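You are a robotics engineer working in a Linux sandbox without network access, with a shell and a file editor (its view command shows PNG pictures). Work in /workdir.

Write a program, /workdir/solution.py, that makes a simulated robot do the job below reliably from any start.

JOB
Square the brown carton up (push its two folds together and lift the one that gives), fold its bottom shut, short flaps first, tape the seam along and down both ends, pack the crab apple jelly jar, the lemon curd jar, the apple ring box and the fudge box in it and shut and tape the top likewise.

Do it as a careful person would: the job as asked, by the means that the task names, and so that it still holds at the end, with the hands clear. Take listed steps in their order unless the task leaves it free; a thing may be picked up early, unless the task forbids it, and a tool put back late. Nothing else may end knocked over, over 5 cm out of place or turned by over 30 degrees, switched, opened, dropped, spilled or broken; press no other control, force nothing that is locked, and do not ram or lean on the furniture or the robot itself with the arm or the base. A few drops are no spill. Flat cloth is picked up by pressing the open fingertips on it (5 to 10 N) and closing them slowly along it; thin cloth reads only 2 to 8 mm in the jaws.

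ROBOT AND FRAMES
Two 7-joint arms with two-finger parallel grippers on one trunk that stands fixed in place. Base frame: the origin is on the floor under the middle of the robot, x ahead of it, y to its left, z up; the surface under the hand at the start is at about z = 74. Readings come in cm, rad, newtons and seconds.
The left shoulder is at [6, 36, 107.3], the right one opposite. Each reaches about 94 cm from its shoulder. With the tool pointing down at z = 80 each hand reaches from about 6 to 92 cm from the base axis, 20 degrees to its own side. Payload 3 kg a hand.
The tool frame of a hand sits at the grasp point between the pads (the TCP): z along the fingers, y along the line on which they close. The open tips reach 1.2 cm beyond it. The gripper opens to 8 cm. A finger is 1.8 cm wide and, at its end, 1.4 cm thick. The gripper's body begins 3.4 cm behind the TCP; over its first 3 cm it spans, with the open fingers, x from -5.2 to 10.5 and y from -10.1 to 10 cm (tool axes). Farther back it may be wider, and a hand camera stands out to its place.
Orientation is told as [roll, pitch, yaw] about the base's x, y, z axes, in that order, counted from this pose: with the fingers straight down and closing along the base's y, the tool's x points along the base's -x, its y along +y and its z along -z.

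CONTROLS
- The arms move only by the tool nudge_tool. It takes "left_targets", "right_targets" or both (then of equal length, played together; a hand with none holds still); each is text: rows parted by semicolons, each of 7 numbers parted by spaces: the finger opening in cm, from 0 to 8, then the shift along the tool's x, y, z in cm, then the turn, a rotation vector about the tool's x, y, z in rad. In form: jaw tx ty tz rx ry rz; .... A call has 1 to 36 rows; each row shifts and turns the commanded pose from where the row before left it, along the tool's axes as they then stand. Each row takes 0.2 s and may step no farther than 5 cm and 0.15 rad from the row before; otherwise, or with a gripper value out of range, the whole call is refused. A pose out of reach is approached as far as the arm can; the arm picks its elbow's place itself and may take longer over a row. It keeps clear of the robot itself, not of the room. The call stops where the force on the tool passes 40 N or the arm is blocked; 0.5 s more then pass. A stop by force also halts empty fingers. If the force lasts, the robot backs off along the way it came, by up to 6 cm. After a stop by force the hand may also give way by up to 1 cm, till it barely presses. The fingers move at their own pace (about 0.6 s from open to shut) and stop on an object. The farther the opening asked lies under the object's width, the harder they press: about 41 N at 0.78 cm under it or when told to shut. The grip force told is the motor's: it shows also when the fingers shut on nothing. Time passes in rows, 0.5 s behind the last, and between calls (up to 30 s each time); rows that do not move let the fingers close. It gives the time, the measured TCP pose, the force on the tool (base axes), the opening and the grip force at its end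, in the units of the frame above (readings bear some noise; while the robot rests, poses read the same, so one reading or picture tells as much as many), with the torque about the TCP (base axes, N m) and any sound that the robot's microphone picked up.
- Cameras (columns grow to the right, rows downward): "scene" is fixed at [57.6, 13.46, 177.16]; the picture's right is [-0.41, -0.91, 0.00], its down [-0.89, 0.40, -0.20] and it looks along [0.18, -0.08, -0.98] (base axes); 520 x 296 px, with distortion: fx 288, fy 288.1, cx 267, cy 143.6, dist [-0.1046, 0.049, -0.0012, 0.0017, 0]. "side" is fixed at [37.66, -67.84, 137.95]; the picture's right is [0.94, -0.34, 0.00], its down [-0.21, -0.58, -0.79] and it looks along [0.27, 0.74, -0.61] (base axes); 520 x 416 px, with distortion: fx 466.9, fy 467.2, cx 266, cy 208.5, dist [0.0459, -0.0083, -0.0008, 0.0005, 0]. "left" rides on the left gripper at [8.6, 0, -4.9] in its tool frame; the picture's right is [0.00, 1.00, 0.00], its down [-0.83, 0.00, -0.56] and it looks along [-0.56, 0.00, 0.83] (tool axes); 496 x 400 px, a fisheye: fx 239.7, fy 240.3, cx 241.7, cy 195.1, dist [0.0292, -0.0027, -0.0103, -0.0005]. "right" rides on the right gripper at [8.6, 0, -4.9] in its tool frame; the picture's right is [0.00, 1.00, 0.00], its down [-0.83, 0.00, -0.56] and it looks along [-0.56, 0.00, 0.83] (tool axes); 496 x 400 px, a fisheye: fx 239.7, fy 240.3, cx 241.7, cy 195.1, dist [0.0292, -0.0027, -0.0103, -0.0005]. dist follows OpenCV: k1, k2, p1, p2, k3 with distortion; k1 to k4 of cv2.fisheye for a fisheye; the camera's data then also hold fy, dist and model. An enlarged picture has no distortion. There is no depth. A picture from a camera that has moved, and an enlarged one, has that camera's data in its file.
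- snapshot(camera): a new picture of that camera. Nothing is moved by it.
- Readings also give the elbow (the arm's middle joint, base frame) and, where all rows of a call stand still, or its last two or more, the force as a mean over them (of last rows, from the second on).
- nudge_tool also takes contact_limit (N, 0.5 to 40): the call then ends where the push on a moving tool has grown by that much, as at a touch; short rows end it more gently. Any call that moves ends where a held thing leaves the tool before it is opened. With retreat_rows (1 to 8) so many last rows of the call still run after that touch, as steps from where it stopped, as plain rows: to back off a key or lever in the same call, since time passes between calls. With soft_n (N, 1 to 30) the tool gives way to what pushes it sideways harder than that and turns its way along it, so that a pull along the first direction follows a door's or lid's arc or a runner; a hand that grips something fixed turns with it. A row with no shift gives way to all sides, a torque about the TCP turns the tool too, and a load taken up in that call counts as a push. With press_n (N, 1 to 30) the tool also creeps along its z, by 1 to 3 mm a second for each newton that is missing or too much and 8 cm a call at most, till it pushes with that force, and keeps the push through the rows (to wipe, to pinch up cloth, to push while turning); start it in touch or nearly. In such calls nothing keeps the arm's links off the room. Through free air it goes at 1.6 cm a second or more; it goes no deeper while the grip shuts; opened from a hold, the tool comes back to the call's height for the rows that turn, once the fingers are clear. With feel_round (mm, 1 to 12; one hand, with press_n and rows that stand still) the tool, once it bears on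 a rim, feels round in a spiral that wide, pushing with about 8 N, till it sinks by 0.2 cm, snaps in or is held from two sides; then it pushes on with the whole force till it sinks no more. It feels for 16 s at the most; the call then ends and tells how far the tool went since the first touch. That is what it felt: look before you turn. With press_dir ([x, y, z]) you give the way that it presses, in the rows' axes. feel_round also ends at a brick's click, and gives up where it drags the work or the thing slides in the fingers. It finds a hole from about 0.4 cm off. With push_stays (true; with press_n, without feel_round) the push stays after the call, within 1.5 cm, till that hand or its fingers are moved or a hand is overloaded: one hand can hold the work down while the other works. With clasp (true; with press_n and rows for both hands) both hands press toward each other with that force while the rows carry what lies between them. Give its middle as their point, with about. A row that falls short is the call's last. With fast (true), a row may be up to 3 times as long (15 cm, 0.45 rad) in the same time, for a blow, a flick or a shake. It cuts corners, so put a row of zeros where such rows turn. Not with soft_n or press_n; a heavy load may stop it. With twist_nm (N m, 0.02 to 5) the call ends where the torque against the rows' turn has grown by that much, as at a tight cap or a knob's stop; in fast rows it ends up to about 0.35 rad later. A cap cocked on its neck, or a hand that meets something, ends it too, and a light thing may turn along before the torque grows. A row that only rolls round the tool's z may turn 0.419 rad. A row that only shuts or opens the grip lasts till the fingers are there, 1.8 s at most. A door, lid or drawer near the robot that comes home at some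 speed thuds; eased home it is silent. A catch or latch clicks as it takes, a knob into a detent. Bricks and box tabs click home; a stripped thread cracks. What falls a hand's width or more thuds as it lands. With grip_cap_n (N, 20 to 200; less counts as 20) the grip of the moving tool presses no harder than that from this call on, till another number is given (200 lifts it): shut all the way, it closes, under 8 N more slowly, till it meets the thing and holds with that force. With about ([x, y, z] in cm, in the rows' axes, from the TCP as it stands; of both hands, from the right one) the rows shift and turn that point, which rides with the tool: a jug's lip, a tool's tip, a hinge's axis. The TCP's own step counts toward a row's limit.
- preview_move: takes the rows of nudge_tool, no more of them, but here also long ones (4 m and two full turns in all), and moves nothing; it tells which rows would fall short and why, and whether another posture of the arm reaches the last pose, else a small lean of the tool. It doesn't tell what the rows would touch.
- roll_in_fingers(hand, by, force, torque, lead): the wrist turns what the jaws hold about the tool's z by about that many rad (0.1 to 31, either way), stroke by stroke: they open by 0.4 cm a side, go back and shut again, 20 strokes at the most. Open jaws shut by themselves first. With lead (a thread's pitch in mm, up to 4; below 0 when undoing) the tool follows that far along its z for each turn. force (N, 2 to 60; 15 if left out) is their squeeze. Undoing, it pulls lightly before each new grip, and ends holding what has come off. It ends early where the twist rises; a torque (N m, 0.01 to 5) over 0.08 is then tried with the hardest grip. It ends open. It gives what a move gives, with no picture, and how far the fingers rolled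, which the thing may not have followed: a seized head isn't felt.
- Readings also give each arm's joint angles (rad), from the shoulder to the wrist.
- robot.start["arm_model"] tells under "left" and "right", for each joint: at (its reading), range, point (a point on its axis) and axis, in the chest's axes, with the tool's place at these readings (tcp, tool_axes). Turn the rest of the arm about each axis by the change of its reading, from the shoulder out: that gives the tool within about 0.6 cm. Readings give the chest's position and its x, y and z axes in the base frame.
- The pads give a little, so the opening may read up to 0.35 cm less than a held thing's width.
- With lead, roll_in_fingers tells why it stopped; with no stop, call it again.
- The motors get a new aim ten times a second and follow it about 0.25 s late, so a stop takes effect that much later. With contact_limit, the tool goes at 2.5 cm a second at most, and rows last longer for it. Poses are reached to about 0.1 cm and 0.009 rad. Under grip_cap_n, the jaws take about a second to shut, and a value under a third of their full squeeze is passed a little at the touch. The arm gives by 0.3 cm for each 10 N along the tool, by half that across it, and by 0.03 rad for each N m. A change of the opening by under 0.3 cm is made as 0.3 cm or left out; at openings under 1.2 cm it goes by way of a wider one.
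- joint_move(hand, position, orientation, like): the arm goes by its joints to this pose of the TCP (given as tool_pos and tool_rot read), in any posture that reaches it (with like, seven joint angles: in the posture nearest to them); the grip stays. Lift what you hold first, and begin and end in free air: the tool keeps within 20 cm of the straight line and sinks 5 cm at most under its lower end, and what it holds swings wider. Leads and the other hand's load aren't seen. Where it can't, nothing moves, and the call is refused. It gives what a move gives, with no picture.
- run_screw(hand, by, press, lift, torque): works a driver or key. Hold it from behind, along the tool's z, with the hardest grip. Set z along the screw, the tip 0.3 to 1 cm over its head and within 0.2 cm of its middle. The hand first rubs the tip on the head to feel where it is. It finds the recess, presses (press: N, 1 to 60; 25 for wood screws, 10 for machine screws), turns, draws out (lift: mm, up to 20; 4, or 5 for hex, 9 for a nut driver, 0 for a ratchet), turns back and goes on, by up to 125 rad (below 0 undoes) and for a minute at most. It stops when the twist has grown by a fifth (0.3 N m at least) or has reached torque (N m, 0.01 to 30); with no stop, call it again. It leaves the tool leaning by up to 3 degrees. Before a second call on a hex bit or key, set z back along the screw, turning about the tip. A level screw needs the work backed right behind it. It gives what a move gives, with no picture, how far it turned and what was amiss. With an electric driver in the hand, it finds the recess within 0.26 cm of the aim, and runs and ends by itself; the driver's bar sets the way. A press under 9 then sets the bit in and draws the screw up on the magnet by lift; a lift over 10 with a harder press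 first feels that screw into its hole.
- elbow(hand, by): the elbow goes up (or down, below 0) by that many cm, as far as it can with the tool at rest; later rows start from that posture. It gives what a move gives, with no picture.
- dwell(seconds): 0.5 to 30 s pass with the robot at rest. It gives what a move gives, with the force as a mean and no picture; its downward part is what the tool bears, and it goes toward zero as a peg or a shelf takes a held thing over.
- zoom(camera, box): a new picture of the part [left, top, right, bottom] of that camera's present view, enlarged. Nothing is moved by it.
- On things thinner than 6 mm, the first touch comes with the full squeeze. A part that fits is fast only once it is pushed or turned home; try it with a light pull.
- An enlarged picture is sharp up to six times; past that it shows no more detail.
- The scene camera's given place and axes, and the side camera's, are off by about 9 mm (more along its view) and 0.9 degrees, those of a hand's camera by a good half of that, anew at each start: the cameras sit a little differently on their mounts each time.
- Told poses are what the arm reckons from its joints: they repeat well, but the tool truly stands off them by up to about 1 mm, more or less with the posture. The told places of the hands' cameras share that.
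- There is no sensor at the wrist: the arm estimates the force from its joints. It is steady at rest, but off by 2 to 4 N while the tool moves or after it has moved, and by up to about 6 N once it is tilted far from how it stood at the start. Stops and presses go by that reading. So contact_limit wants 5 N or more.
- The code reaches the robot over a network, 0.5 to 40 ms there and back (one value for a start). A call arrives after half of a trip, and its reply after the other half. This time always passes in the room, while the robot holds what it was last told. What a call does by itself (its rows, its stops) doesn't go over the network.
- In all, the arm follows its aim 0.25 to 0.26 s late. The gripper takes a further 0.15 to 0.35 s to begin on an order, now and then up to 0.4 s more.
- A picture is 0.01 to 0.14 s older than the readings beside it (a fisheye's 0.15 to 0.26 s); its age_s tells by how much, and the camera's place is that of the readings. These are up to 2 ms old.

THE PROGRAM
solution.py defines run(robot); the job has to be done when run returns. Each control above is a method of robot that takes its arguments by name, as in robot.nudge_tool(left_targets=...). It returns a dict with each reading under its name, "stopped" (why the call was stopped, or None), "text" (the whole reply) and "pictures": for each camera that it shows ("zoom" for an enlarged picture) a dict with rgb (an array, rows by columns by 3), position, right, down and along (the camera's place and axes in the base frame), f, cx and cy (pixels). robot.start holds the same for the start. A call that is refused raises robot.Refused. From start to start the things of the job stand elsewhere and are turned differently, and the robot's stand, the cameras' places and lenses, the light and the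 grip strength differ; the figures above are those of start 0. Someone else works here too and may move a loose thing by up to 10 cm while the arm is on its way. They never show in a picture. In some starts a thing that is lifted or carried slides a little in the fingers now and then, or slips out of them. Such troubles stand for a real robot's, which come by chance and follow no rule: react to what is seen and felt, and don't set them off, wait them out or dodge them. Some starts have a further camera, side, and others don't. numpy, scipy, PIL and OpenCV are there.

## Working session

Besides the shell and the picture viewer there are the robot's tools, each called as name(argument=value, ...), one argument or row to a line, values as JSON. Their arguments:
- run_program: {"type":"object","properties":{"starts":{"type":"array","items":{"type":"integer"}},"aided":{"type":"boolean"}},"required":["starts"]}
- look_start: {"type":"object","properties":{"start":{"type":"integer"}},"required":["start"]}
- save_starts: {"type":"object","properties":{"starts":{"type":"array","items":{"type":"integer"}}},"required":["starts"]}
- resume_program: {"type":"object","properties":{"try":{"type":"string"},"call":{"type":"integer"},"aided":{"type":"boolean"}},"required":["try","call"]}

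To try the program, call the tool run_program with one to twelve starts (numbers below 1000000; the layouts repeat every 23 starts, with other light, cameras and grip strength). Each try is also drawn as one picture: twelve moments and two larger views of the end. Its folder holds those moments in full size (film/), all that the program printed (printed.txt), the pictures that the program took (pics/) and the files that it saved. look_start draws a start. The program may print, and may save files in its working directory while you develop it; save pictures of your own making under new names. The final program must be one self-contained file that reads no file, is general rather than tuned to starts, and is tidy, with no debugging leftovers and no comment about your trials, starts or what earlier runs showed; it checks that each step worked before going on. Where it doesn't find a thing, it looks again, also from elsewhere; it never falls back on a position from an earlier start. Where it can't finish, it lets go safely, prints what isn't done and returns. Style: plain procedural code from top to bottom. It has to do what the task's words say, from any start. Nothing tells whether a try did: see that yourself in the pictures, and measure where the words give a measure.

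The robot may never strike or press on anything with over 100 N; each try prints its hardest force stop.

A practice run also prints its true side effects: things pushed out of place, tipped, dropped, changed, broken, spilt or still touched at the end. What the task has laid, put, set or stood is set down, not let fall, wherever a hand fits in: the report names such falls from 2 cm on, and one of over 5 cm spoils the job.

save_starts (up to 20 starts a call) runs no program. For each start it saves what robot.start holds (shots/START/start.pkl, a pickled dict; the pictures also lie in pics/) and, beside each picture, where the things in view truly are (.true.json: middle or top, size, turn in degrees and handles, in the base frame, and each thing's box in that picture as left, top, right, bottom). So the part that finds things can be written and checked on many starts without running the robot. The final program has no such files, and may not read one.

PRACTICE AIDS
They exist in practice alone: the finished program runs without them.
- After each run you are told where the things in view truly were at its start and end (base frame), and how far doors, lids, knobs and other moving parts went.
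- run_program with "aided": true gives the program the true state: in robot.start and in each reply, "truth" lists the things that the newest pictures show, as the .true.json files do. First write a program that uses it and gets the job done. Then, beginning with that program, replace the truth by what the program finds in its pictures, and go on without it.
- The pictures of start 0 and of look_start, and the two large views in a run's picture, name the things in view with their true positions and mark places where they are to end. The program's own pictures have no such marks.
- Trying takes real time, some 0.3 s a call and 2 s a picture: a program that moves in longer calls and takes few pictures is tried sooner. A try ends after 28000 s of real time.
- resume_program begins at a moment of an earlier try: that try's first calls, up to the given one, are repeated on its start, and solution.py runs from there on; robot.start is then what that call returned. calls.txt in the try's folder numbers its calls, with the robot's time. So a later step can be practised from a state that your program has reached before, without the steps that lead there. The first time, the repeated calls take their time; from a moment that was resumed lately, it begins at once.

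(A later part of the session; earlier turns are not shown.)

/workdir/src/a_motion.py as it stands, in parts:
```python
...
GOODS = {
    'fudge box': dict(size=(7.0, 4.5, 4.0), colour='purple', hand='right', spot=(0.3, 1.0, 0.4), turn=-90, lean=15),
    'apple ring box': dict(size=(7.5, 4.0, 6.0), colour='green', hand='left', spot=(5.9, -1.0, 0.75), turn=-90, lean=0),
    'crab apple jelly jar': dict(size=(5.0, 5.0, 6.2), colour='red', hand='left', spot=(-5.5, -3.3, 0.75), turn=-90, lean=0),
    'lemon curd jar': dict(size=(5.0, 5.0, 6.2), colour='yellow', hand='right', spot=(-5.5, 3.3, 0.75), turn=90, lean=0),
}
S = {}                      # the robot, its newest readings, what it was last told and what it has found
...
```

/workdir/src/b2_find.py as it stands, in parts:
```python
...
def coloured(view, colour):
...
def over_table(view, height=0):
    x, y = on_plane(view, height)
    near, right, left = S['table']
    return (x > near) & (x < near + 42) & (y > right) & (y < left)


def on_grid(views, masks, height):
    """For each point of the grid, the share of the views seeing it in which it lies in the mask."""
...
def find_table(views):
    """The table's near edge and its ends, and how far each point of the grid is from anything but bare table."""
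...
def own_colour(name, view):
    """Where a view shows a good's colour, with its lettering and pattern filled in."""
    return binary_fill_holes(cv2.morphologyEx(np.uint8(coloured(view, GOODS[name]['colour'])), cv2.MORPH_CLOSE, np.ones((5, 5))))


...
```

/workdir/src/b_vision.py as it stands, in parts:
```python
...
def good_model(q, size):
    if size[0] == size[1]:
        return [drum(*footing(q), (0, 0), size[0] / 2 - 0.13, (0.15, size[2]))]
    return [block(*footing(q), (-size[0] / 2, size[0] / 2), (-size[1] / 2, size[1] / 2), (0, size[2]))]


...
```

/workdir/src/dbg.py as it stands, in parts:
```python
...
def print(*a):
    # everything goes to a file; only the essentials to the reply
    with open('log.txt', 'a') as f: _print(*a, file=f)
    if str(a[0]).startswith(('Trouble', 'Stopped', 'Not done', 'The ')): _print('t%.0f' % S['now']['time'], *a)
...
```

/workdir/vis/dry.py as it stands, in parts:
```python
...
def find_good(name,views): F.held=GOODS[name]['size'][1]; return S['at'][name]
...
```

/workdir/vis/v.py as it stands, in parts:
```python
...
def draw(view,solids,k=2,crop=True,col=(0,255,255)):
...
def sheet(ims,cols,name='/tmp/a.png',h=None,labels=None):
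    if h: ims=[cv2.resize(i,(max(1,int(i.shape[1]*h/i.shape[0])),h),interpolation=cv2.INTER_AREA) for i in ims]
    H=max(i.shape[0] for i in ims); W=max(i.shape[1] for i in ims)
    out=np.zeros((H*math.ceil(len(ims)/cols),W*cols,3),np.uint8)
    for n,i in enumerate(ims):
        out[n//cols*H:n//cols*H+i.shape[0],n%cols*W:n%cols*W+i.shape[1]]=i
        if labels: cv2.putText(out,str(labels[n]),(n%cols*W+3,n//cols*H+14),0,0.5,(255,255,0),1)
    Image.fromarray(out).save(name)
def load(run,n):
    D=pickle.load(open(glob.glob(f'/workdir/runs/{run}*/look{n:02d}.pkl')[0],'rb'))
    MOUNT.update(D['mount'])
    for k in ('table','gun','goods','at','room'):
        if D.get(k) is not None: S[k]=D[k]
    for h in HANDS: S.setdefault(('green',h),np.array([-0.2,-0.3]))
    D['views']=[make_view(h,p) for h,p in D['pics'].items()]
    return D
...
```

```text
truly, parts that move: brown carton right bottom flap turns from 90 (shut) to 0 (open) degrees: -0 at the start, -0 to 116.3 on the way, 89.7 at the end; brown carton back bottom flap turns from 90 (shut) to 0 (open) degrees: 0 at the start, -1.4 to 90.3 on the way, 89.9 at the end; brown carton left bottom flap turns from 90 (shut) to 0 (open) degrees: 0 at the start, 0 to 113.4 on the way, 89.7 at the end; brown carton right wall turns from 90 (shut) to 0 (open) degrees: 2 at the start, 2 to 135 on the way, 87.5 at the end; brown carton back wall turns from 90 (shut) to 0 (open) degrees: 178 at the start, 45 to 178 on the way, 92.5 at the end; brown carton front bottom flap turns from 90 (shut) to 0 (open) degrees: 0 at the start, -0.7 to 90.3 on the way, 89.9 at the end; brown carton left wall turns from 90 (shut) to 0 (open) degrees: 2 at the start, 2 to 135 on the way, 87.5 at the end; brown carton back top flap turns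 from 90 (shut) to 0 (open) degrees: 0 at the start, -126.8 to 13.7 on the way, -10.6 at the end
t764 Trouble: a move did not finish: left hand out of reach, approached as far as the arm can: row 15 (row 15: joint 3, 7 at its end (1 is at the shoulder); short by 1.0 cm and 0.122 rad)
t779 Trouble: a move did not finish: left hand out of reach, approached as far as the arm can: row 15 (row 15: joint 3, 7 at its end (1 is at the shoulder); short by 0.9 cm and 0.122 rad)
t794 Trouble: a move did not finish: left hand out of reach, approached as far as the arm can: row 15 (row 15: joint 3, 7 at its end (1 is at the shoulder); short by 1.0 cm and 0.122 rad)
t809 Trouble: a move did not finish: left hand out of reach, approached as far as the arm can: row 15 (row 15: joint 3, 7 at its end (1 is at the shoulder); short by 0.9 cm and 0.122 rad)
t824 Trouble: a move did not finish: left hand out of reach, approached as far as the arm can: row 15 (row 15: joint 3, 7 at its end (1 is at the shoulder); short by 0.9 cm and 0.105 rad)
t839 Trouble: a move did not finish: left hand out of reach, approached as far as the arm can: row 15 (row 15: joint 3, 7 at its end (1 is at the shoulder); short by 0.9 cm and 0.105 rad)
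t849 Stopped: the flaps do not stay folded.
t858 Not done: fold its top shut, tape its top.

start 112: the program ran to its end; ended at 722 s after 326 calls; force stops 0; side effects: none; picture: runs/066_start112/film.png
truly, at the start (base frame, cm): brown carton middle [64.9, 7.7, 74.2], turned -92.0 degrees; crab apple jelly jar middle [60.5, 26.0, 77.1], turned -101.0 degrees; brown carton inside top [60.6, 7.8, 81.8], turned -92.0 degrees; lemon curd jar middle [68.3, -21.3, 77.1], turned 118.0 degrees; apple ring box middle [81.8, 26.7, 77.0], turned -143.0 degrees; fudge box middle [79.1, -28.1, 76.0], turned -11.0 degrees; brown carton right bottom flap middle [56.1, -10.1, 74.4], turned to -0.0 degrees (shut 90.0, open 0.0); brown carton back bottom flap middle [55.8, -7.1, 75.1], turned to 0.0 degrees (shut 90.0, open 0.0); brown carton back wall middle [64.5, -7.3, 75.1], turned to 178.0 degrees (shut 90.0, open 0.0); brown carton back top flap middle [73.1, -7.5, 75.1], turned to 0.0 degrees (shut 90.0, open 0.0); brown carton left bottom flap middle [56.7, 10.9, 74.8], turned to 0.0 degrees (shut 90.0, open 0.0); brown carton left wall middle [64.9, 10.7, 74.8], turned to 2.0 degrees (shut 90.0, open 0.0); red tape gun middle [82.3, 41.6, 76.9], turned -2.0 degrees; brown carton front bottom flap middle [56.2, 7.9, 74.2], turned to 0.0 degrees (shut 90.0, open 0.0); brown carton left top flap middle [73.2, 10.5, 74.8], turned to 0.0 degrees (shut 90.0, open 0.0); brown carton front top flap middle [73.5, 7.4, 74.2], turned to 0.0 degrees (shut 90.0, open 0.0)
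truly, at the end (base frame, cm): brown carton middle [73.0, -6.4, 79.0], turned -140.0 degrees; crab apple jelly jar middle [61.1, 57.9, 77.1], turned -70.0 degrees; brown carton inside top [68.0, -0.5, 74.8], turned -140.0 degrees; lemon curd jar middle [67.9, -50.0, 77.1], turned 97.0 degrees; apple ring box middle [75.9, 61.0, 77.0], turned -180.0 degrees; fudge box middle [75.9, -62.0, 76.0], turned 0.0 degrees; brown carton right top flap middle [57.0, -10.0, 84.7], turned to -70.5 degrees (shut 90.0, open 0.0); brown carton back top flap middle [60.3, 7.8, 84.9], turned to -73.7 degrees (shut 90.0, open 0.0); brown carton front top flap middle [75.3, -9.1, 85.1], turned to -70.2 degrees (shut 90.0, open 0.0); brown carton right wall middle [59.6, -7.5, 79.0], turned to 87.5 degrees (shut 90.0, open 0.0); brown carton back wall middle [62.6, 5.0, 79.0], turned to 92.5 degrees (shut 90.0, open 0.0); brown carton left top flap middle [78.6, 8.6, 84.7], turned to -71.0 degrees (shut 90.0, open 0.0); brown carton right bottom flap middle [62.5, -5.0, 74.5], turned to 89.8 degrees (shut 90.0, open 0.0); brown carton left wall middle [76.0, 6.2, 79.0], turned to 87.5 degrees (shut 90.0, open 0.0); red tape gun middle [82.4, 41.7, 76.9], turned -1.0 degrees; brown carton back bottom flap middle [65.1, 2.1, 74.2], turned to 90.1 degrees (shut 90.0, open 0.0)
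truly, parts that move: brown carton right bottom flap turns from 90 (shut) to 0 (open) degrees: -0 at the start, -0 to 118.7 on the way, 89.8 at the end; brown carton back bottom flap turns from 90 (shut) to 0 (open) degrees: 0 at the start, -3.3 to 90.3 on the way, 90.1 at the end; brown carton back wall turns from 90 (shut) to 0 (open) degrees: 178 at the start, 45 to 178 on the way, 92.5 at the end; brown carton back top flap turns from 90 (shut) to 0 (open) degrees: 0 at the start, -128.5 to 1.9 on the way, -73.7 at the end; brown carton left bottom flap turns from 90 (shut) to 0 (open) degrees: 0 at the start, 0 to 114.2 on the way, 89.8 at the end; brown carton left wall turns from 90 (shut) to 0 (open) degrees: 2 at the start, 2 to 135 on the way, 87.5 at the end; brown carton front bottom flap turns from 90 (shut) to 0 (open) degrees: 0 at the start, -0.9 to 90.3 on the way, 90.1 at the end; brown carton left top flap turns from 90 (shut) to 0 (open) degrees: 0 at the start, -124.1 to 0 on the way, -71 at the end
t600 Trouble: a move did not finish: right hand out of reach, approached as far as the arm can: row 14 (row 14: the arm is stretched; short by 3.3 cm and 0.0 rad)
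t604 The right hand is not clear: a move did not finish: right hand out of reach, approached as far as the arm can: row 1 (row 1: the arm is stretched; short by 0.7 cm and 0.0 rad)
t624 Trouble: a move did not finish: right hand out of reach, approached as far as the arm can: row 14 (row 14: the arm is stretched; short by 2.5 cm and 0.0 rad)
t629 The right hand is not clear: a move did not finish: right hand out of reach, approached as far as the arm can: row 2 (row 2: the arm is stretched; short by 1.3 cm and 0.0 rad)
t649 Trouble: a move did not finish: right hand out of reach, approached as far as the arm can: row 14 (row 14: the arm is stretched; short by 3.2 cm and 0.0 rad)
t653 The right hand is not clear: a move did not finish: right hand out of reach, approached as far as the arm can: row 1 (row 1: the arm is stretched; short by 0.7 cm and 0.0 rad)
t674 Trouble: a move did not finish: right hand out of reach, approached as far as the arm can: row 14 (row 14: the arm is stretched; short by 3.1 cm and 0.0 rad)
t678 The right hand is not clear: a move did not finish: right hand out of reach, approached as far as the arm can: row 1 (row 1: the arm is stretched; short by 0.6 cm and 0.0 rad)
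t697 Trouble: a move did not finish: right hand out of reach, approached as far as the arm can: row 14 (row 14: the arm is stretched; short by 3.4 cm and 0.0 rad)
t701 The right hand is not clear: a move did not finish: right hand out of reach, approached as far as the arm can: row 1 (row 1: the arm is stretched; short by 0.6 cm and 0.0 rad)
t712 Stopped: the fudge box does not get into the carton.
t722 Not done: pack the fudge box, pack the apple ring box, pack the crab apple jelly jar, pack the lemon curd jar, fold its top shut, tape its top.
```

```bash
cd /workdir
cut -c1-170 runs/066_start105/log.txt | grep -v "^put\|^picked\|^s -\|^s 2.5\|^s 8" | sed -n '1,200p' | grep -v "^pressing\|^preloaded\|^opened\|^over\|^clasped\|^rolled\|^held\|^left long\|^right long\|^shorts\|^holder\|^steady"
```

```text
mount [[0.36, 0.61, -1.16, 0.59, -0.37, -0.34], [-0.05, 0.34, 1.7, -0.35, 0.21, 0.15]] merit 0.60 table [ 53. -53.  44.]
look 3 t11 flat [73.2, 10.0, 90.0, 2.0] err [0.2, 0.0, -0.0, 0.0]  
look 3 t11 gun [63.7, 47.2, 0.5] err None  
look 3 t11 fudge box [79.6, -18.8, 10.0] err [0.1, -0.0, 0.0]  
look 3 t11 apple ring box [65.8, 35.7, -43.0] err [0.1, 0.1, -0.0]  
look 3 t11 crab apple jelly jar [83.4, 37.6, 0.0] err [0.2, 0.2, 0.0]  
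look 3 t11 lemon curd jar [64.6, -25.0, 0.0] err [0.0, -0.1, 0.0]  
park lemon curd jar [ 65. -50.   0.] 1.3
look 4 t23 lemon curd jar [64.6, -24.8, -0.0] err [0.0, 0.1, 0.0]  
park apple ring box [64. 70.  0.] 1.1
look 5 t42 apple ring box [65.8, 35.6, -43.1] err [0.1, 0.0, -0.1]  
Trouble: the apple ring box is not between the fingers
look 6 t59 apple ring box [75.6, 37.1, 146.0] err [0.2, 0.2, 3.0]  
look 7 t62 apple ring box [75.5, 37.0, -36.0] err [0.1, 0.1, 1.0]  
park fudge box [ 79. -50.   0.] 1.2
look 8 t83 fudge box [79.7, -18.6, 10.0] err [0.2, 0.2, 0.0]  
park crab apple jelly jar [76. 35.  0.] -0.7
look 9 t104 crab apple jelly jar [83.2, 37.4, -0.0] err [-0.0, 0.0, 0.0]  
look 10 t123 lying [73.2, 10.0, 90.0, 2.2] err [0.2, 0.0, 0.0, 0.2] [0.62] 
look 11 t139 lying [67.7, -19.0, 89.6, 2.2] err [0.2, 0.0, 0.1, 0.2] [0.61, 0.61] 
look 12 t180 lying [67.7, -12.6, 89.6, 89.5] err [0.1, -0.0, 0.2, 0.3] [0.54, 0.54] 
look 13 t219 upright [67.6, -11.0, 88.9, 1.7, -0.5, 0.1, 1.4, -0.4] err [0.1, 0.0, -0.5, 0.7, -0.5, -0.0, 1.4, -0.4] [0.59, -0.02] 
look 14 t246 upright [67.8, -0.9, 39.9, -0.2, 0.3, 0.8, 0.3, 0.8] err [0.1, 0.1, 0.2, -0.7, 0.3, 0.7, 0.3, 0.8] [0.58, 0.19] 
look 15 t281 upright [67.8, -0.8, 35.9, -3.0, 67.1, -1.8, 69.4, -0.6] err [0.0, 0.0, 0.3, -0.7, -1.2, -0.3, -1.1, 0.9] [0.64, 0.64] 
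look 16 t337 upright [67.8, -0.7, 35.9, -2.8, 87.3, 51.0, 87.4, 52.5] err [0.1, -0.0, 0.3, -0.3, -1.5, -2.0, -1.4, -0.3] [0.67, 0.66] 
look 17 t356 gun [63.6, 47.0, 0.8] err [0.1, -0.1, 0.8]  
touch -0.30 [18.49804376 -3.35       -0.35      ] t390 l F[-2, 2, 4] d[0.04, 0.07, 0.25] g2.21 r F[-3, -3, 10] d[0.18, -0.03, 0.27] g4.42  rip
tack t393 l F[-4, 0, 4] d[-0.07, -0.13, 0.26] g2.21 r F[-3, -3, 10] d[0.16, -0.02, 0.27] g4.42  rip, rip
let go t398 l F[-2, 1, -5] d[0.01, -0.02, -0.02] g2.21 r F[-5, -1, 0] d[0.11, -0.04, -0.14] g4.48  snap
near wall F [-6, 1, -5] d [-0.31, -0.04, -0.1] M [6, 73, -14] g2.24  
s 11.0 F [0, 1, -6] d [0.05, -0.08, -0.21] M [-4, -55, 14] g2.24   rip
s 14.0 F [0, 4, -2] d [0.13, -0.0, -0.2] M [3, -63, 20] g2.27  
s 17.6 F [0, 4, -3] d [0.15, 0.03, -0.23] M [2, -34, 17] g2.27  
cut F [0, 4, -5] d [0.1, 0.01, -0.24] M [4, 3, -19] g2.27   snap
look 19 t485 upright [67.8, -0.6, 35.8, -2.8, 89.3, 87.4, 89.6, 85.9] err [0.1, 0.0, 0.2, -0.5, -0.7, -2.8, -0.4, -4.4] [0.58, 0.57] 
tape 0.75 [0.02 0.86]
look 20 t500 gun [63.7, 47.0, 2.0] err [0.1, -0.1, 1.0]  
touch -0.45 [18.55438557 -3.35       -0.35      ] t536 l F[-2, 2, 3] d[-0.03, 0.1, 0.44] g2.21 r F[-3, -1, 7] d[0.17, 0.02, 0.29] g4.51  rip
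tack t539 l F[-5, 0, 3] d[-0.05, -0.04, 0.33] g2.21 r F[-5, -2, 8] d[0.17, 0.02, 0.29] g4.51  rip, rip
let go t543 l F[-3, 2, -4] d[0.05, 0.02, 0.04] g2.21 r F[-4, 0, 0] d[0.08, -0.02, -0.1] g4.51  snap
near wall F [-7, 2, -6] d [-0.31, -0.06, 0.19] M [-21, 85, -8] g2.24   rip
s 11.0 F [-1, 1, -6] d [0.03, -0.15, -0.06] M [-7, -27, -6] g2.24   rip
s 14.0 F [1, 1, -4] d [0.1, -0.0, -0.09] M [-10, -46, 15] g2.27  
s 17.6 F [0, 4, -2] d [0.08, -0.05, -0.21] M [-10, -46, 15] g2.27  
cut F [1, 2, -4] d [0.12, 0.04, -0.13] M [3, -1, 19] g2.27   snap
  stopped t615 stopped in row 7 (left hand): the force on the tool changed by as much as was asked; the commanded pose now lies on the row's line, as far along as the too
look 22 t632 upright [67.7, -0.5, 36.0, -2.8, 88.7, 86.0, 89.2, 86.1] err [0.1, 0.1, -0.1, -0.3, -1.2, -4.2, -0.7, -4.1] [0.57, 0.58] 
tape 0.69 [0.02 0.84]
look 23 t647 gun [63.9, 46.8, 3.1] err [0.1, -0.1, 1.1]  
  stopped t655 stopped in row 9 (left hand): the held thing left the tool; the commanded pose is now the measured one
Trouble: a move did not finish: stopped in row 9 (left hand): the held thing left the tool; the commanded pose is now the measured one
look 24 t673 upright [67.7, -0.5, 35.9, -2.8, 87.9, 85.5, 88.8, 86.3] err [0.1, 0.1, -0.2, -0.3, -2.0, -4.7, -1.1, -3.9] [0.55, 0.57] 
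look 25 t688 gun [62.6, 41.6, 9.9] err [0.1, -0.1, 0.9]  
look 26 t691 gun [62.6, 41.6, 9.8] err [0.1, -0.1, 0.8]  
touch -0.15 [18.50425144 -3.35       -0.35      ] t723 l F[-2, 0, 1] d[-0.06, -0.07, 0.11] g2.21 r F[-5, 0, 6] d[0.07, 0.03, 0.31] g4.54  rip
tack t726 l F[-6, 1, 4] d[-0.15, -0.23, 0.21] g2.21 r F[-5, 0, 7] d[0.07, 0.03, 0.31] g4.54  rip, rip
let go t730 l F[-3, 2, -5] d[-0.05, -0.27, -0.12] g2.21 r F[-3, -3, 2] d[-0.01, -0.01, 0.01] g4.54  snap
near wall F [-6, 3, -7] d [-0.46, 0.07, -0.1] M [10, 72, -38] g2.24  
s 11.0 F [0, 2, -6] d [-0.2, -0.13, -0.26] M [3, -42, -23] g2.27   rip
s 14.0 F [3, 3, -3] d [-0.03, -0.13, -0.21] M [-11, -62, -24] g2.27  
s 17.6 F [2, 1, -6] d [-0.05, -0.14, -0.33] M [-6, -66, -21] g2.27  
cut F [0, 3, -6] d [0.0, -0.07, -0.25] M [8, -19, 2] g2.27   snap
look 28 t818 upright [67.8, -0.6, 36.0, -2.8, 87.1, 85.1, 88.4, 85.9] err [0.1, 0.0, -0.1, -0.1, -2.7, -5.0, -1.4, -4.2] [0.56, 0.57] 
tape 0.71 [0.02 0.85]
Stopped: the tape does not run along the seam and down both ends.
Not done: tape its bottom, pack the fudge box, pack the apple ring box, pack the crab apple jelly jar, pack the lemon curd jar, fold its top shut, tape its top.
```

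```bash
cd /workdir && for s in 105 106 107 108 109 110 111 112; do echo "== $s"; grep -h "^touch\|^near wall\|^s 8.3\|^s 11\|^s 14\|^s 17\|^tape\| gun " runs/066_start$s/log.txt | sed 's/ -3.35 .*-0.35 *\]//; s/ r F.*//; s/ d \[[^]]*\]//' | cut -c1-100 | head -$([ $s = 110 ] && echo 26 || echo 9) | tr '\n' '|' | sed 's/look [0-9]* t[0-9]* gun/\n gun/g; s/  */ /g'; echo; done
```

```text
== 105

 gun [63.7, 47.2, 0.5] err None |
 gun [63.6, 47.0, 0.8] err [0.1, -0.1, 0.8] |touch -0.30 [18.49804376 t390 l F[-2, 2, 4] d[0.04, 0.07, 0.25] g2.21|near wall F [-6, 1, -5] M [6, 73, -14] g2.24 |s 8.3 F [-1, 2, 2] M [-2, -90, 7] g2.24 rip, rip, rip|s 11.0 F [0, 1, -6] M [-4, -55, 14] g2.24 rip|s 14.0 F [0, 4, -2] M [3, -63, 20] g2.27 |s 17.6 F [0, 4, -3] M [2, -34, 17] g2.27 |tape 0.75 [0.02 0.86]|
== 106

 gun [66.4, 43.4, -12.4] err None |
 gun [65.8, 43.2, -11.7] err [-0.1, 0.1, 0.3] |touch -0.15 [18.65984379 t370 l F[-2, 6, 1] d[-0.03, 0.06, 0.24] g2.20|near wall F [-5, 5, -7] M [1, 78, -16] g2.24 |s 8.3 F [0, 5, 1] M [-13, -64, 5] g2.23 rip, rip, rip|s 11.0 F [1, 6, -5] M [1, -49, 16] g2.25 rip|s 14.0 F [4, 7, -7] M [4, -72, -10] g2.29 rip|s 17.6 F [4, 7, -6] M [-8, -44, -8] g2.30 rip|tape 0.71 [0.25 0.86]|
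== 107

 gun [61.5, 41.6, -8.1] err [-0.1, 0.4, 0.9] |
 gun [61.4, 41.0, -8.1] err [-0.2, -0.2, 0.9] |touch -0.00 [18.77344331 t348 l F[4, -4, 2] d[0.11, -0.04, 0.19] g2.21|near wall F [-7, -4, -6] M [4, 84, -32] g2.28 |s 8.3 F [0, -5, 3] M [-10, -71, -7] g2.21 rip, rip, rip|s 11.0 F [1, -4, -4] M [7, -27, -9] g2.21 rip|s 14.0 F [4, -6, -4] M [3, -63, -8] g2.24 rip|s 17.6 F [3, -7, -3] M [3, -63, -8] g2.24 |tape 0.74 [0.22 0.88]|
== 108

 gun [71.4, 49.5, 9.6] err None |
 gun [70.9, 49.3, 9.9] err [-0.1, 0.1, 0.9] |touch -0.15 [18.64463592 t353 l F[0, -2, 3] d[-0.01, -0.06, 0.23] g2.21|near wall F [-10, 0, -5] M [16, 95, -18] g2.21 |s 8.3 F [-1, -1, 5] M [0, -87, -4] g2.18 rip, rip, rip, rip|s 11.0 F [1, 0, -4] M [16, -93, 7] g2.21 rip|s 14.0 F [4, -2, -6] M [19, -103, 3] g2.24 rip, rip|s 17.6 F [2, -1, -4] M [20, -100, 3] g2.24 rip|tape 0.75 [0.23 0.86]|
== 109

 gun [70.8, 36.1, -1.6] err [0.2, 0.2, 1.4] |
 gun [70.6, 36.0, -1.7] err [0.0, 0.1, 1.3] |touch -0.60 [18.54243127 t380 l F[3, -1, 6] d[-0.01, 0.12, 0.57] g2.20|near wall F [-4, -2, -4] M [-20, 112, -17] g2.22 rip|s 8.3 F [0, -2, 6] M [-12, -75, -1] g2.20 rip, rip, rip|s 11.0 F [3, -3, -2] M [12, -48, 7] g2.22 rip|s 14.0 F [4, -2, -5] M [-7, -73, 8] g2.24 rip|s 17.6 F [3, -2, -7] M [-8, -64, 12] g2.24 rip|tape 0.74 [0.2 0.94]|
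== 110

 gun [68.3, 38.7, -14.0] err [-0.0, -0.0, 1.0] |
 gun [68.2, 38.7, -13.8] err [-0.1, -0.0, 1.2] |touch 0.15 [18.84715002 t388 l F[2, 4, 3] d[0.08, 0.05, 0.12] g2.20|near wall F [-4, 2, -4] M [26, 60, -15] g2.23 |s 8.3 F [1, 2, 2] M [9, -48, 10] g2.25 rip, rip, rip|s 11.0 F [3, -2, -4] M [7, -27, 12] g2.29 rip|s 14.0 F [3, 0, -3] M [11, -41, 9] g2.30 |s 17.6 F [2, 0, -2] M [9, -39, 15] g2.30 |tape 0.76 [0.02 0.92]|
 gun [68.3, 38.6, -12.4] err [-0.1, -0.1, 0.6] |near wall F [-2, 1, -2] M [7, 73, -25] g2.21 |s 8.3 F [3, 1, 3] M [-2, -65, -4] g2.25 rip, rip, rip|s 11.0 F [5, 1, -4] M [14, -38, -1] g2.30 rip|s 14.0 F [4, 0, -3] M [-8, -64, -16] g2.32 |s 17.6 F [3, 2, -6] M [1, -50, -9] g2.32 |tape 0.72 [0.02 0.93]|
 gun [68.3, 38.5, -11.4] err [-0.1, -0.1, 0.6] |near wall F [-3, -1, -4] M [-39, 78, -7] g2.27 rip|s 8.3 F [2, 1, 5] M [-16, -56, 6] g2.21 rip, rip, rip|s 11.0 F [3, 2, -2] M [-17, -28, 22] g2.25 rip|s 14.0 F [4, 2, -4] M [-19, -49, 28] g2.29 |s 17.6 F [4, 1, -2] M [-20, -40, 24] g2.29 |tape 0.71 [0.01 0.91]|
 gun [68.5, 38.3, -9.6] err [-0.1, -0.1, 1.4] |near wall F [-3, 0, -4] M [-10, 78, -6] g2.25 |s 8.3 F [1, 3, 4] M [-9, -76, 14] g2.25 rip, rip, rip|
== 111

 gun [63.8, 37.1, 0.9] err None |
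 gun [63.4, 37.1, 0.3] err [-0.1, 0.0, 0.3] |touch -0.00 [18.72861282 t351 l F[4, 1, 1] d[-0.17, -0.03, 0.16] g2.21|near wall F [-5, -2, -7] M [22, 100, -30] g2.21 |s 8.3 F [1, -2, 5] M [8, -92, -25] g2.18 rip, rip, rip, rip|s 11.0 F [5, -1, -3] M [19, -82, 3] g2.21 rip|s 14.0 F [9, 0, -6] M [14, -99, -7] g2.24 rip, rip|s 17.6 F [9, -1, -6] M [10, -89, -8] g2.24 rip|tape 0.74 [0.21 0.9 ]|
== 112

 gun [73.1, 40.3, -1.2] err [0.3, 0.0, 0.8] |
 gun [72.9, 40.1, -1.4] err [0.1, -0.2, 0.6] |touch -0.15 [18.58737372 t371 l F[-1, -1, 4] d[-0.06, 0.01, 0.18] g2.21|near wall F [-8, 0, -3] M [9, 96, -18] g2.21 |s 8.3 F [-2, 0, 7] M [-10, -97, -7] g2.21 rip, rip, rip|s 11.0 F [1, 2, -2] M [16, -59, 10] g2.24 rip|s 14.0 F [4, 1, -3] M [-10, -71, -1] g2.24 rip|s 17.6 F [2, 0, -2] M [-8, -64, 4] g2.24 rip|tape 0.76 [0.21 0.8 ]|
```

```bash
cd /workdir && for s in 107 108; do echo "== $s"; sed -n '/^tape/,$p' runs/066_start$s/log.txt | sed 's/ r F\[.*g[0-9.]*//' | cut -c1-175 | head -34; done; head -3 runs/066_start107/calls.txt | cut -c1-200
```

```text
== 107
tape 0.74 [0.22 0.88]
pressing t448 l F[0, -1, 6] d[0.12, -0.04, 0.3] g7.00 
look 17 t456 upright [67.5, -10.9, 87.8, -2.1, 88.4, 86.8, 89.1, 86.1] err [0.1, 0.1, 0.1, 0.5, -1.6, -3.4, -0.9, -4.2] [0.58, 0.58] 
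clasped t479 l F[2, 7, 2] d[-0.17, 0.68, -0.15] g5.07 
rolled t489 l F[6, 7, 0] d[0.12, 0.72, -0.22] g5.07 
look 18 t502 upright [67.8, -10.7, 89.0, 2.2, -1.3, 0.9, 0.2, -0.6] err [0.1, 0.1, 0.1, -0.1, -1.3, -0.2, 0.2, 0.3] [0.6, 0.51] 
look 19 t529 upright [67.5, -1.0, 40.6, 2.2, -0.7, 1.2, 1.0, 0.5] err [0.1, 0.1, 0.9, -0.4, -0.7, 0.1, 1.0, 0.5] [0.64, 0.21] 
look 20 t565 upright [67.7, -0.8, 40.8, 2.6, -72.0, -73.4, -72.5, -73.4] err [0.2, 0.1, 0.2, 0.2, -0.6, -0.4, -1.0, -1.2] [0.74, 0.74] 
look 21 t576 fudge box [61.0, -57.0, 0.2] err [0.2, -0.1, 0.2]  
picked fudge box t582 l F[0, 1, 0] d[0.01, -0.02, 0.03] g4.01 
put fudge box None [0.03 0.07 0.14] t595 l F[1, 0, -1] d[-0.02, -0.03, 0.04] g4.01 
look 23 t606 upright [67.8, -0.7, 40.7, 2.6, -71.9, -73.6, -72.0, -73.0] err [0.2, 0.1, 0.2, 0.3, -0.5, -0.7, -0.6, -0.9] [0.73] 
packed fudge box 1.070585984824332
look 24 t616 apple ring box [80.5, 26.8, 2.5] err [-0.4, 0.4, 0.5]  
picked apple ring box t622 l F[-1, 0, 1] d[0.01, 0.03, -0.03] g3.88 
  stopped t623 stopped in row 7 (left hand): the held thing left the tool; the commanded pose is now the measured one
Trouble: a move did not finish: stopped in row 7 (left hand): the held thing left the tool; the commanded pose is now the measured one
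look 26 t634 upright [67.7, -0.5, 41.2, 2.4, -71.9, -74.5, -73.2, -76.1] err [0.1, 0.3, 0.6, 0.1, -0.5, -1.6, -1.8, -4.0] [0.65]  thud
packed apple ring box 0.0
look 27 t642 apple ring box [76.0, 29.6, 4.9] err [-0.4, 0.4, 0.9]  
look 28 t645 apple ring box [76.0, 29.6, 4.4] err [-0.4, 0.4, 0.4]  
picked apple ring box t651 l F[0, 0, -2] d[0.02, 0.01, -0.06] g3.88 
put apple ring box None [ 0.07 -0.05  0.19] t662 l F[-1, 1, 1] d[0.07, -0.05, 0.09] g3.88 
look 30 t671 upright [68.4, -0.0, 41.5, 2.5, -72.5, -74.9, -72.8, -76.3] err [0.1, 0.3, 0.2, 0.7, -0.9, -2.1, -1.5, -4.3] [0.63] 
packed apple ring box 1.020706310871803
look 31 t680 crab apple jelly jar [63.7, 62.4, -0.0] err [-0.6, 0.3, 0.0]  
picked crab apple jelly jar t686 l F[-1, 0, -1] d[0.08, -0.03, 0.07] g4.86 
put crab apple jelly jar None [ 0.02 -0.03  0.22] t700 l F[0, 0, 0] d[0.02, -0.03, 0.12] g4.86 
look 33 t709 upright [68.2, -0.4, 40.9, 2.4, -72.5, -74.7, -73.3, -76.4] err [0.2, 0.3, 0.3, 0.3, -1.0, -1.9, -1.5, -4.4] [0.64] 
packed crab apple jelly jar 0.4241350210970465
look 34 t717 lemon curd jar [76.0, -50.0, -0.0] err [0.1, -0.1, 0.0]  
picked lemon curd jar t723 l F[0, 1, -1] d[0.03, -0.04, 0.07] g6.05 
put lemon curd jar None [-0.06 -0.05  0.16] t736 l F[0, -1, 0] d[0.03, -0.04, 0.08] g6.05 
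look 36 t746 upright [68.0, -0.5, 41.2, 2.3, -72.6, -74.7, -73.2, -76.3] err [0.1, 0.3, 0.6, -0.0, -1.1, -1.9, -1.4, -4.3] [0.65] 
== 108
tape 0.75 [0.23 0.86]
pressing t452 l F[-3, 0, 3] d[0.06, 0.01, 0.12] g7.00 
look 17 t461 upright [67.5, -10.9, 87.4, -2.0, 88.5, 87.1, 89.2, 86.7] err [0.2, 0.0, -0.3, 0.1, -1.4, -3.1, -0.8, -3.6] [0.59, 0.03] 
clasped t485 l F[-5, 12, 0] d[0.16, 0.84, -0.05] g5.05 
rolled t494 l F[-1, 12, -3] d[0.35, 0.88, -0.17] g5.02 
look 18 t508 upright [67.6, -10.9, 87.4, 3.1, -0.9, 0.9, -0.2, 0.2] err [0.1, -0.0, -0.9, 0.6, -0.9, 0.2, -0.2, 0.5] [0.61, 0.51] 
look 19 t537 upright [67.8, -1.0, 40.6, 2.2, -0.8, 0.8, 1.7, 1.3] err [0.1, 0.1, 0.0, 0.1, -0.8, 0.1, 1.7, 0.9] [0.64, 0.19] 
look 20 t575 upright [68.0, -0.8, 40.2, 2.6, -70.8, -71.2, -72.4, -71.8] err [0.1, 0.1, -0.3, 0.3, 0.1, 1.0, -0.8, -1.7] [0.74, 0.73] 
look 21 t587 fudge box [73.9, -49.9, -0.3] err [0.0, 0.1, -0.3]  
picked fudge box t593 l F[-3, -1, -1] d[-0.02, 0.04, 0.05] g3.99 
put fudge box None [ 0.08 -0.11 -0.04] t606 l F[-2, 0, -1] d[-0.02, 0.06, 0.05] g3.99 
look 23 t616 upright [68.1, -0.7, 40.2, 2.6, -70.9, -71.7, -72.6, -71.7] err [0.1, 0.1, -0.3, 0.5, 0.0, 0.5, -1.0, -1.7] [0.74] 
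packed fudge box 1.0492519103576703
look 24 t627 apple ring box [60.5, 70.9, 125.8] err [-0.4, 2.0, -54.2]  
  stopped t631 stopped in row 4 (left hand): the force on the tool changed by as much as was asked; the commanded pose now lies on the row's line, as far along as the tool got
Trouble: a hand met something on its way
look 26 t647 upright [68.1, -0.7, 40.3, 2.5, -71.1, -71.9, -72.6, -72.0] err [0.1, 0.1, -0.3, 0.5, -0.2, 0.3, -1.0, -2.0] [0.73] 
packed apple ring box 0.0
look 27 t658 apple ring box [60.8, 68.9, 0.0] err [0.0, 0.1, 0.0]  
picked apple ring box t664 l F[-3, 0, -3] d[-0.02, -0.09, 0.02] g3.93 
put apple ring box None [-0.08  0.02  0.16] t678 l F[-2, -2, 0] d[-0.08, 0.02, 0.06] g3.93 
look 29 t688 upright [68.3, -0.5, 39.9, 2.6, -71.4, -71.9, -72.3, -71.8] err [0.1, 0.1, -0.2, 0.1, -0.3, 0.2, -0.8, -1.8] [0.73] 
packed apple ring box 0.9751303453846719
look 30 t695 crab apple jelly jar [57.8, 35.5, -0.0] err [0.2, 0.2, 0.0]  
picked crab apple jelly jar t701 l F[-2, 0, -6] d[-0.06, 0.0, 0.11] g4.92 
put crab apple jelly jar None [-0.09 -0.03  0.22] t713 l F[-3, -1, -1] d[-0.09, -0.03, 0.12] g4.92 
look 32 t723 upright [67.9, -1.2, 38.2, 2.7, -70.8, -71.6, -72.2, -70.9] err [0.0, 0.0, -0.3, 0.4, -0.0, 0.4, -0.4, -1.0] [0.74] 
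packed crab apple jelly jar 0.438263283108644
look 33 t730 lemon curd jar [61.9, -49.8, -0.0] err [-0.0, 0.1, 0.0]  
picked lemon curd jar t736 l F[-4, -1, -2] d[0.01, -0.02, 0.0] g6.01 
put lemon curd jar None [-0.08 -0.07  0.22] t749 l F[-2, -2, -2] d[0.0, -0.01, 0.0] g6.01 
look 35 t760 upright [67.5, -1.4, 38.6, 2.8, -70.5, -71.5, -72.3, -71.0] err [0.0, 0.1, -0.3, 0.1, 0.3, 0.5, -0.5, -1.1] [0.74] 
packed lemon curd jar 0.5275913374111424
look 36 t789 upright [67.7, -1.3, 38.3, 2.2, -9.1, -10.6, -12.7, -8.3] err [0.0, 0.0, -0.2, -0.1, -0.3, -0.6, 0.6, 0.7] [0.65, 0.65] 
1 1.1 s dwell
2 3.0 s nudge_tool
3 4.0 s dwell
```

```bash
cd /workdir/vis; head -1 ../runs/066_start107/log.txt; head -1 ../runs/066_start108/log.txt; grep -h "^mount" ../runs/066*/log.txt | sed 's/.*table/table/' | tr '\n' ' '; cat > t10.py <<'E'
from v import *
ims=[];lab=[]
for a in sys.argv[1:]:
    run,n=a.split(':'); D=load(run,int(n)); name=D['kind']; v=D['views'][0]
    m=good_model(D['true'],GOODS[name]['size'])
    q=find_good(name,D['views']); print(S['shares'])
    ims.append(draw(v,m,2,False)[:,300:1300]); lab.append(f'{n} {None if q is None else np.round(q-D["true"],1)}')
    vv=dict(v); vv['rgb']=np.dstack([own_colour(name,v)*255,coloured(v,'table')*120,over_table(v,3)*120]).astype(np.float32)
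    ims.append(draw(vv,good_model(q,GOODS[name]['size']),2,False)[:,300:1300]); lab.append('')
sheet(ims,4,h=330,labels=lab)
E
python3 t10.py 066_start108:24 066_start107:24
```

```text
mount [[0.42, 0.33, -0.65, -0.22, 0.29, -0.25], [0.33, 0.55, -0.54, 0.29, 0.04, 0.05]] merit 0.62 table [ 54. -67.  64.]
mount [[-0.44, 0.04, 0.18, 0.28, 0.26, -0.27], [0.06, 0.16, -0.72, 0.26, 0.05, -0.2]] merit 0.57 table [ 54. -57.  75.]
table [ 53. -53.  44.] table [ 54. -66.  69.] table [ 54. -67.  64.] table [ 54. -57.  75.] table [ 58. -77.  65.] table [ 54. -72.  60.] table [ 54. -68.  69.] table [ 53. -69.  65.] (np.float64(0.932100753720286), np.float64(0.06789924627971397))
(np.float64(0.9920233980324382), np.float64(0.007976601967561819))
```

View /tmp/a.png

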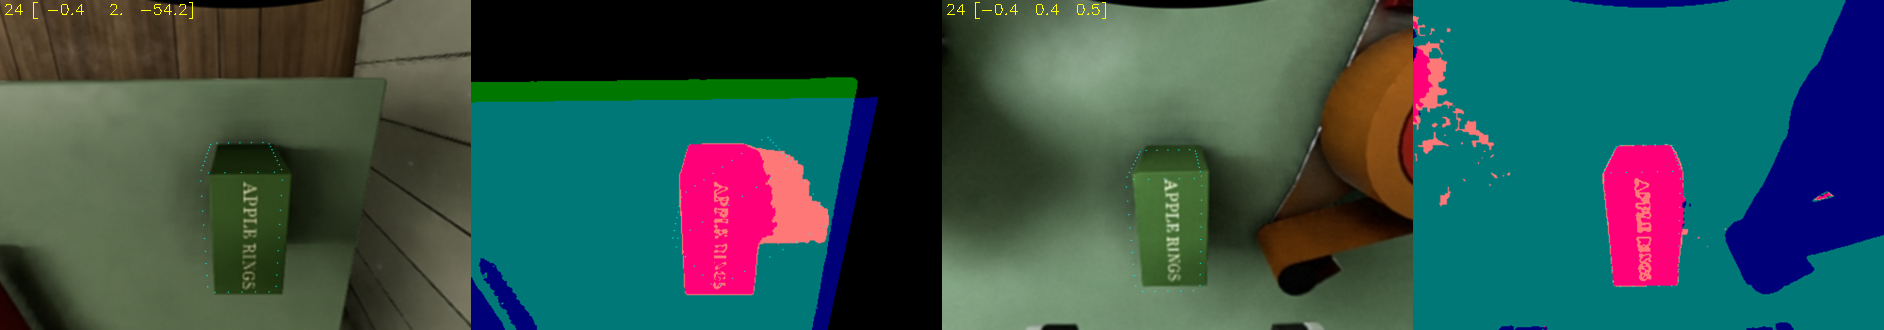

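```bash
cd /workdir; ls runs/066_start107/pics | tail -3; cat runs/066_start107/pics/$(ls runs/066_start107/pics | grep json | tail -1) | cut -c1-400 | head -20; cat vis/dry.py; cd vis; cat > t17.py <<'E'
from v import *
ims=[]
for s in (105,108,109):
    views=[]
    for n in (1,2,3): D=load('066_start%d'%s,n); views+=D['views']
    for k in (0,1):
        if k: load('066_start%d'%s,4)
        find_table(views); print(s,S['table'])
        g=on_grid(views,[coloured(v,'table') for v in views],0)
        ims.append(cv2.resize(np.uint8(np.dstack([g*255,(S['room']>0)*255,g*0])),None,fx=4,fy=4,interpolation=0))
sheet(ims,2)
E
python3 t17.py
```

```text
456_left.png
457_right.json
457_right.png
{"position": [52.92, -21.26, 110.46], "right": [-0.8087, 0.5883, -0.0002], "down": [0.3265, 0.4492, 0.8316], "along": [0.4893, 0.6724, -0.5553], "f": 239.7, "cx": 241.7, "cy": 195.1, "fy": 240.3, "dist": [0.0292, -0.0027, -0.0103, -0.0005], "model": "fisheye", "age_s": 0.242}
"""dry run of the steps with a kinematic stand-in for the robot"""
exec(open("/workdir/vis/v.py").read())
import inspect
exec(open('/workdir/work/kin.py').read().replace('from lib import *',''),globals())
def seg(a,b,c,d):
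    t=np.linspace(0,1,15)[:,None]
    return np.linalg.norm((a+(b-a)*t)[:,None]-(c+(d-c)*t)[None],axis=2).min()
HS=np.array([[0.5,8,-5.6,3.5],[0.5,-8,-5.6,3.5],[2.3,0,-6.5,8.06],[7.96,0,-7,4.9],[3.17,1.97,-17.2,8.5]])
FS=np.array([[-10.7,2.1,2.3,8.67],[-0.6,5.5,0.1,7.5],[-22,0,2,7.5],[0,0,0,6]])
def arm_gap(Ka,Kb,a):
    c=Ka[0]+(HS[:,:3]*[1,1 if a=='left' else -1,1])@Ka[1].T
    u,sd=unit(Kb[2][4]-Kb[2][3]),Kb[3][5]
    sd=unit(sd-u*(sd@u)); w=np.cross(u,sd); sd=sd*(1 if a=='left' else -1)
    d=np.vstack([Kb[2][4]+FS[:,:3]@np.array([u,sd,w]),Kb[2][6]]); r=np.r_[FS[:,3],2.9]
    D=np.linalg.norm(c[:,None]-d[None],axis=2)-HS[:,3,None]-r[None]
    return round(float(D.min()),1),a[0]+'%d-%d'%np.unravel_index(D.argmin(),D.shape)
exec(open('/workdir/work/col.py').read())
class Fake:
    def __init__(s):
        s.q={h:_M[h]['at'].copy() for h in HANDS}; s.p={h:fk(h,s.q[h])[:2] for h in HANDS}; s.jaw={h:8.0 for h in HANDS}; s.t=0; s.log={}; s.held=None
    def reply(s):
        r={'text':'','stopped':None,'time':s.t}
        for h in HANDS:
            r[h+'_tool_pos']=s.p[h][0]; r[h+'_tool_rot']=Rot.from_matrix(s.p[h][1]@DOWN).as_euler('xyz'); r[h+'_contact_force']=[0,0,0]
            r[h+'_finger_gap']=s.jaw[h] or s.held or 0; r[h+'_grip_force']=0; r[h+'_joint angles']=s.q[h]
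        return r
    def dwell(s,seconds): s.t+=seconds; return s.reply()
    def nudge_tool(s,**k):
        st=[f for f in inspect.stack() if f.filename=='sol' and f.function not in('follow','go','both','travel','attempt','press','call','approach','<dictcomp>','<listcomp>')]
        tag=(st[0].function,st[0].lineno) if st else ('?',0)
        R={h:np.array([[float(x) for x in row.split()] for row in k[h+'_targets'].split(';')]) for h in HANDS if h+'_targets' in k}
        L=s.log.setdefault(tag,dict(err=0,m=9,j='',d=(99,''),reach=0,t=0))
        for i in range(len(next(iter(R.values())))):
            for h,rw in R.items():
                p,r=s.p[h]; s.jaw[h]=rw[i,0]; s.p[h]=(p+r@rw[i,1:4],r@Rot.from_rotvec(rw[i,4:]).as_matrix())
                s.q[h],e=ik(h,*s.p[h],s.q[h],it=25); L['err']=max(L['err'],e)
                m=margin(h,s.q[h])
                if m.min()<L['m']: L['m']=m.min(); L['j']=h[0]+str(m.argmin()+1)
            K={h:fk(h,s.q[h]) for h in HANDS}
            for h in R: L['reach']=max(L['reach'],np.linalg.norm(K[h][2][4]-K[h][2][0]))
            for a,b in(HANDS,HANDS[::-1]):
                L['d']=min(L['d'],arm_gap(K[a],K[b],a))
            if np.linalg.norm(K['left'][0]-K['right'][0])<30: L['hh']=min(L.get('hh',(99,)),hands_gap(s.p['left'],s.p['right'],s.jaw['left'],s.jaw['right']))
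            s.t+=0.2; L['t']+=0.2
        s.t+=0.5; return s.reply()
    def joint_move(s,hand,position,orientation,like):
        Q3[hand]=min(like[2],0.97); s.q[hand],e=ik(hand,*s.p[hand],like,it=25); s.t+=2; return s.reply()
    def brief(s,tag=''):
        G={}
        for (f,_),L in s.log.items():
            g=G.setdefault(f,dict(err=0,m=(9,''),d=(99,''),reach=0,hh=(99,)))
            g.update(err=max(g['err'],L['err']),m=min(g['m'],(round(float(L['m']),2),L['j'])),d=min(g['d'],L['d']),reach=max(g['reach'],L['reach']),hh=min(g['hh'],L.get('hh',(99,))))
        for f,g in G.items():
            if g['err']>0.15 or g['m'][0]<0.2 or g['d'][0]<4.5 or g['reach']>70.8 or g['hh'][0]<1.5: print(tag,f,'err %.1f reach %.1f'%(g['err'],g['reach']),g['m'],g['d'],g['hh'])
        s.log={}
    def show(s,every=False):
        for tag,L in s.log.items():
            if every or L['err']>0.15 or L['m']<0.15 or L['d'][0]<3 or L['reach']>70.5 or L.get('hh',(99,))[0]<1.5:
                print('%-16s %4d err %.1f margin %.2f %s arm-arm %s reach %.1f t %.0f'%(*tag,L['err'],L['m'],L['j'],L['d'],L['reach'],L['t']),L.get('hh',''))
        s.log={}
def log(tag): pass
def glog(*a): pass
Fake.Refused=ZeroDivisionError
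def touch_down(q,hinge,s,lean): go('left',on_seam(q,hinge,s,0,0,lean))
def force(h): return np.array([0,10*SIDE[h],0.])
def look(*h): return []
def find_carton(views,q,hinge): return np.array(q,float),1.0
def find_gun(views): F.held=2.2; return S['at'][GUN]
def find_good(name,views): F.held=GOODS[name]['size'][1]; return S['at'][name]
def is_packed(*a): return True
def is_taped(*a): return True
F=Fake(); setup(F)
if __name__=='__main__':
    X=float(sys.argv[1]); S['table']=(X-9.5,-70,69)
    S['at']={GUN:np.array([75.4,38.2,5]),'fudge box':np.array([76,-50,0.]),'apple ring box':np.array([65.3,31.5,0]),'crab apple jelly jar':np.array([66.1,57,0]),'lemon curd jar':np.array([67.2,-61,0])}
    Q3W=0.4
    for k in (0,3,6,9): look_round(k)
    F.brief('round')
    rest(swing=0.1)
    q=np.array([*station('flat'),2.]); q=square_up(q); F.held=0.3; q=stand_up(q); F.brief()
    for k in (3,9): look_round(k)
    F.brief('round')
    q=seal(shut(q,ON_FLAPS),ON_FLAPS); F.brief(); F.held=0.3
    q=open_top(turn_over(q))
    for name in GOODS: pack(name,q)
    q=raise_top(q); F.brief()
    q=seal(shut(q,ON_BASE),ON_BASE); F.brief(); print(F.t)
105 (np.float64(53.0), np.float64(-53.0), np.float64(44.0))
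105 (np.float64(54.0), np.float64(-58.0), np.float64(78.0))
108 (np.float64(54.0), np.float64(-57.0), np.float64(75.0))
108 (np.float64(54.0), np.float64(-58.0), np.float64(78.0))
109 (np.float64(58.0), np.float64(-77.0), np.float64(65.0))
109 (np.float64(58.0), np.float64(-75.0), np.float64(63.0))
```

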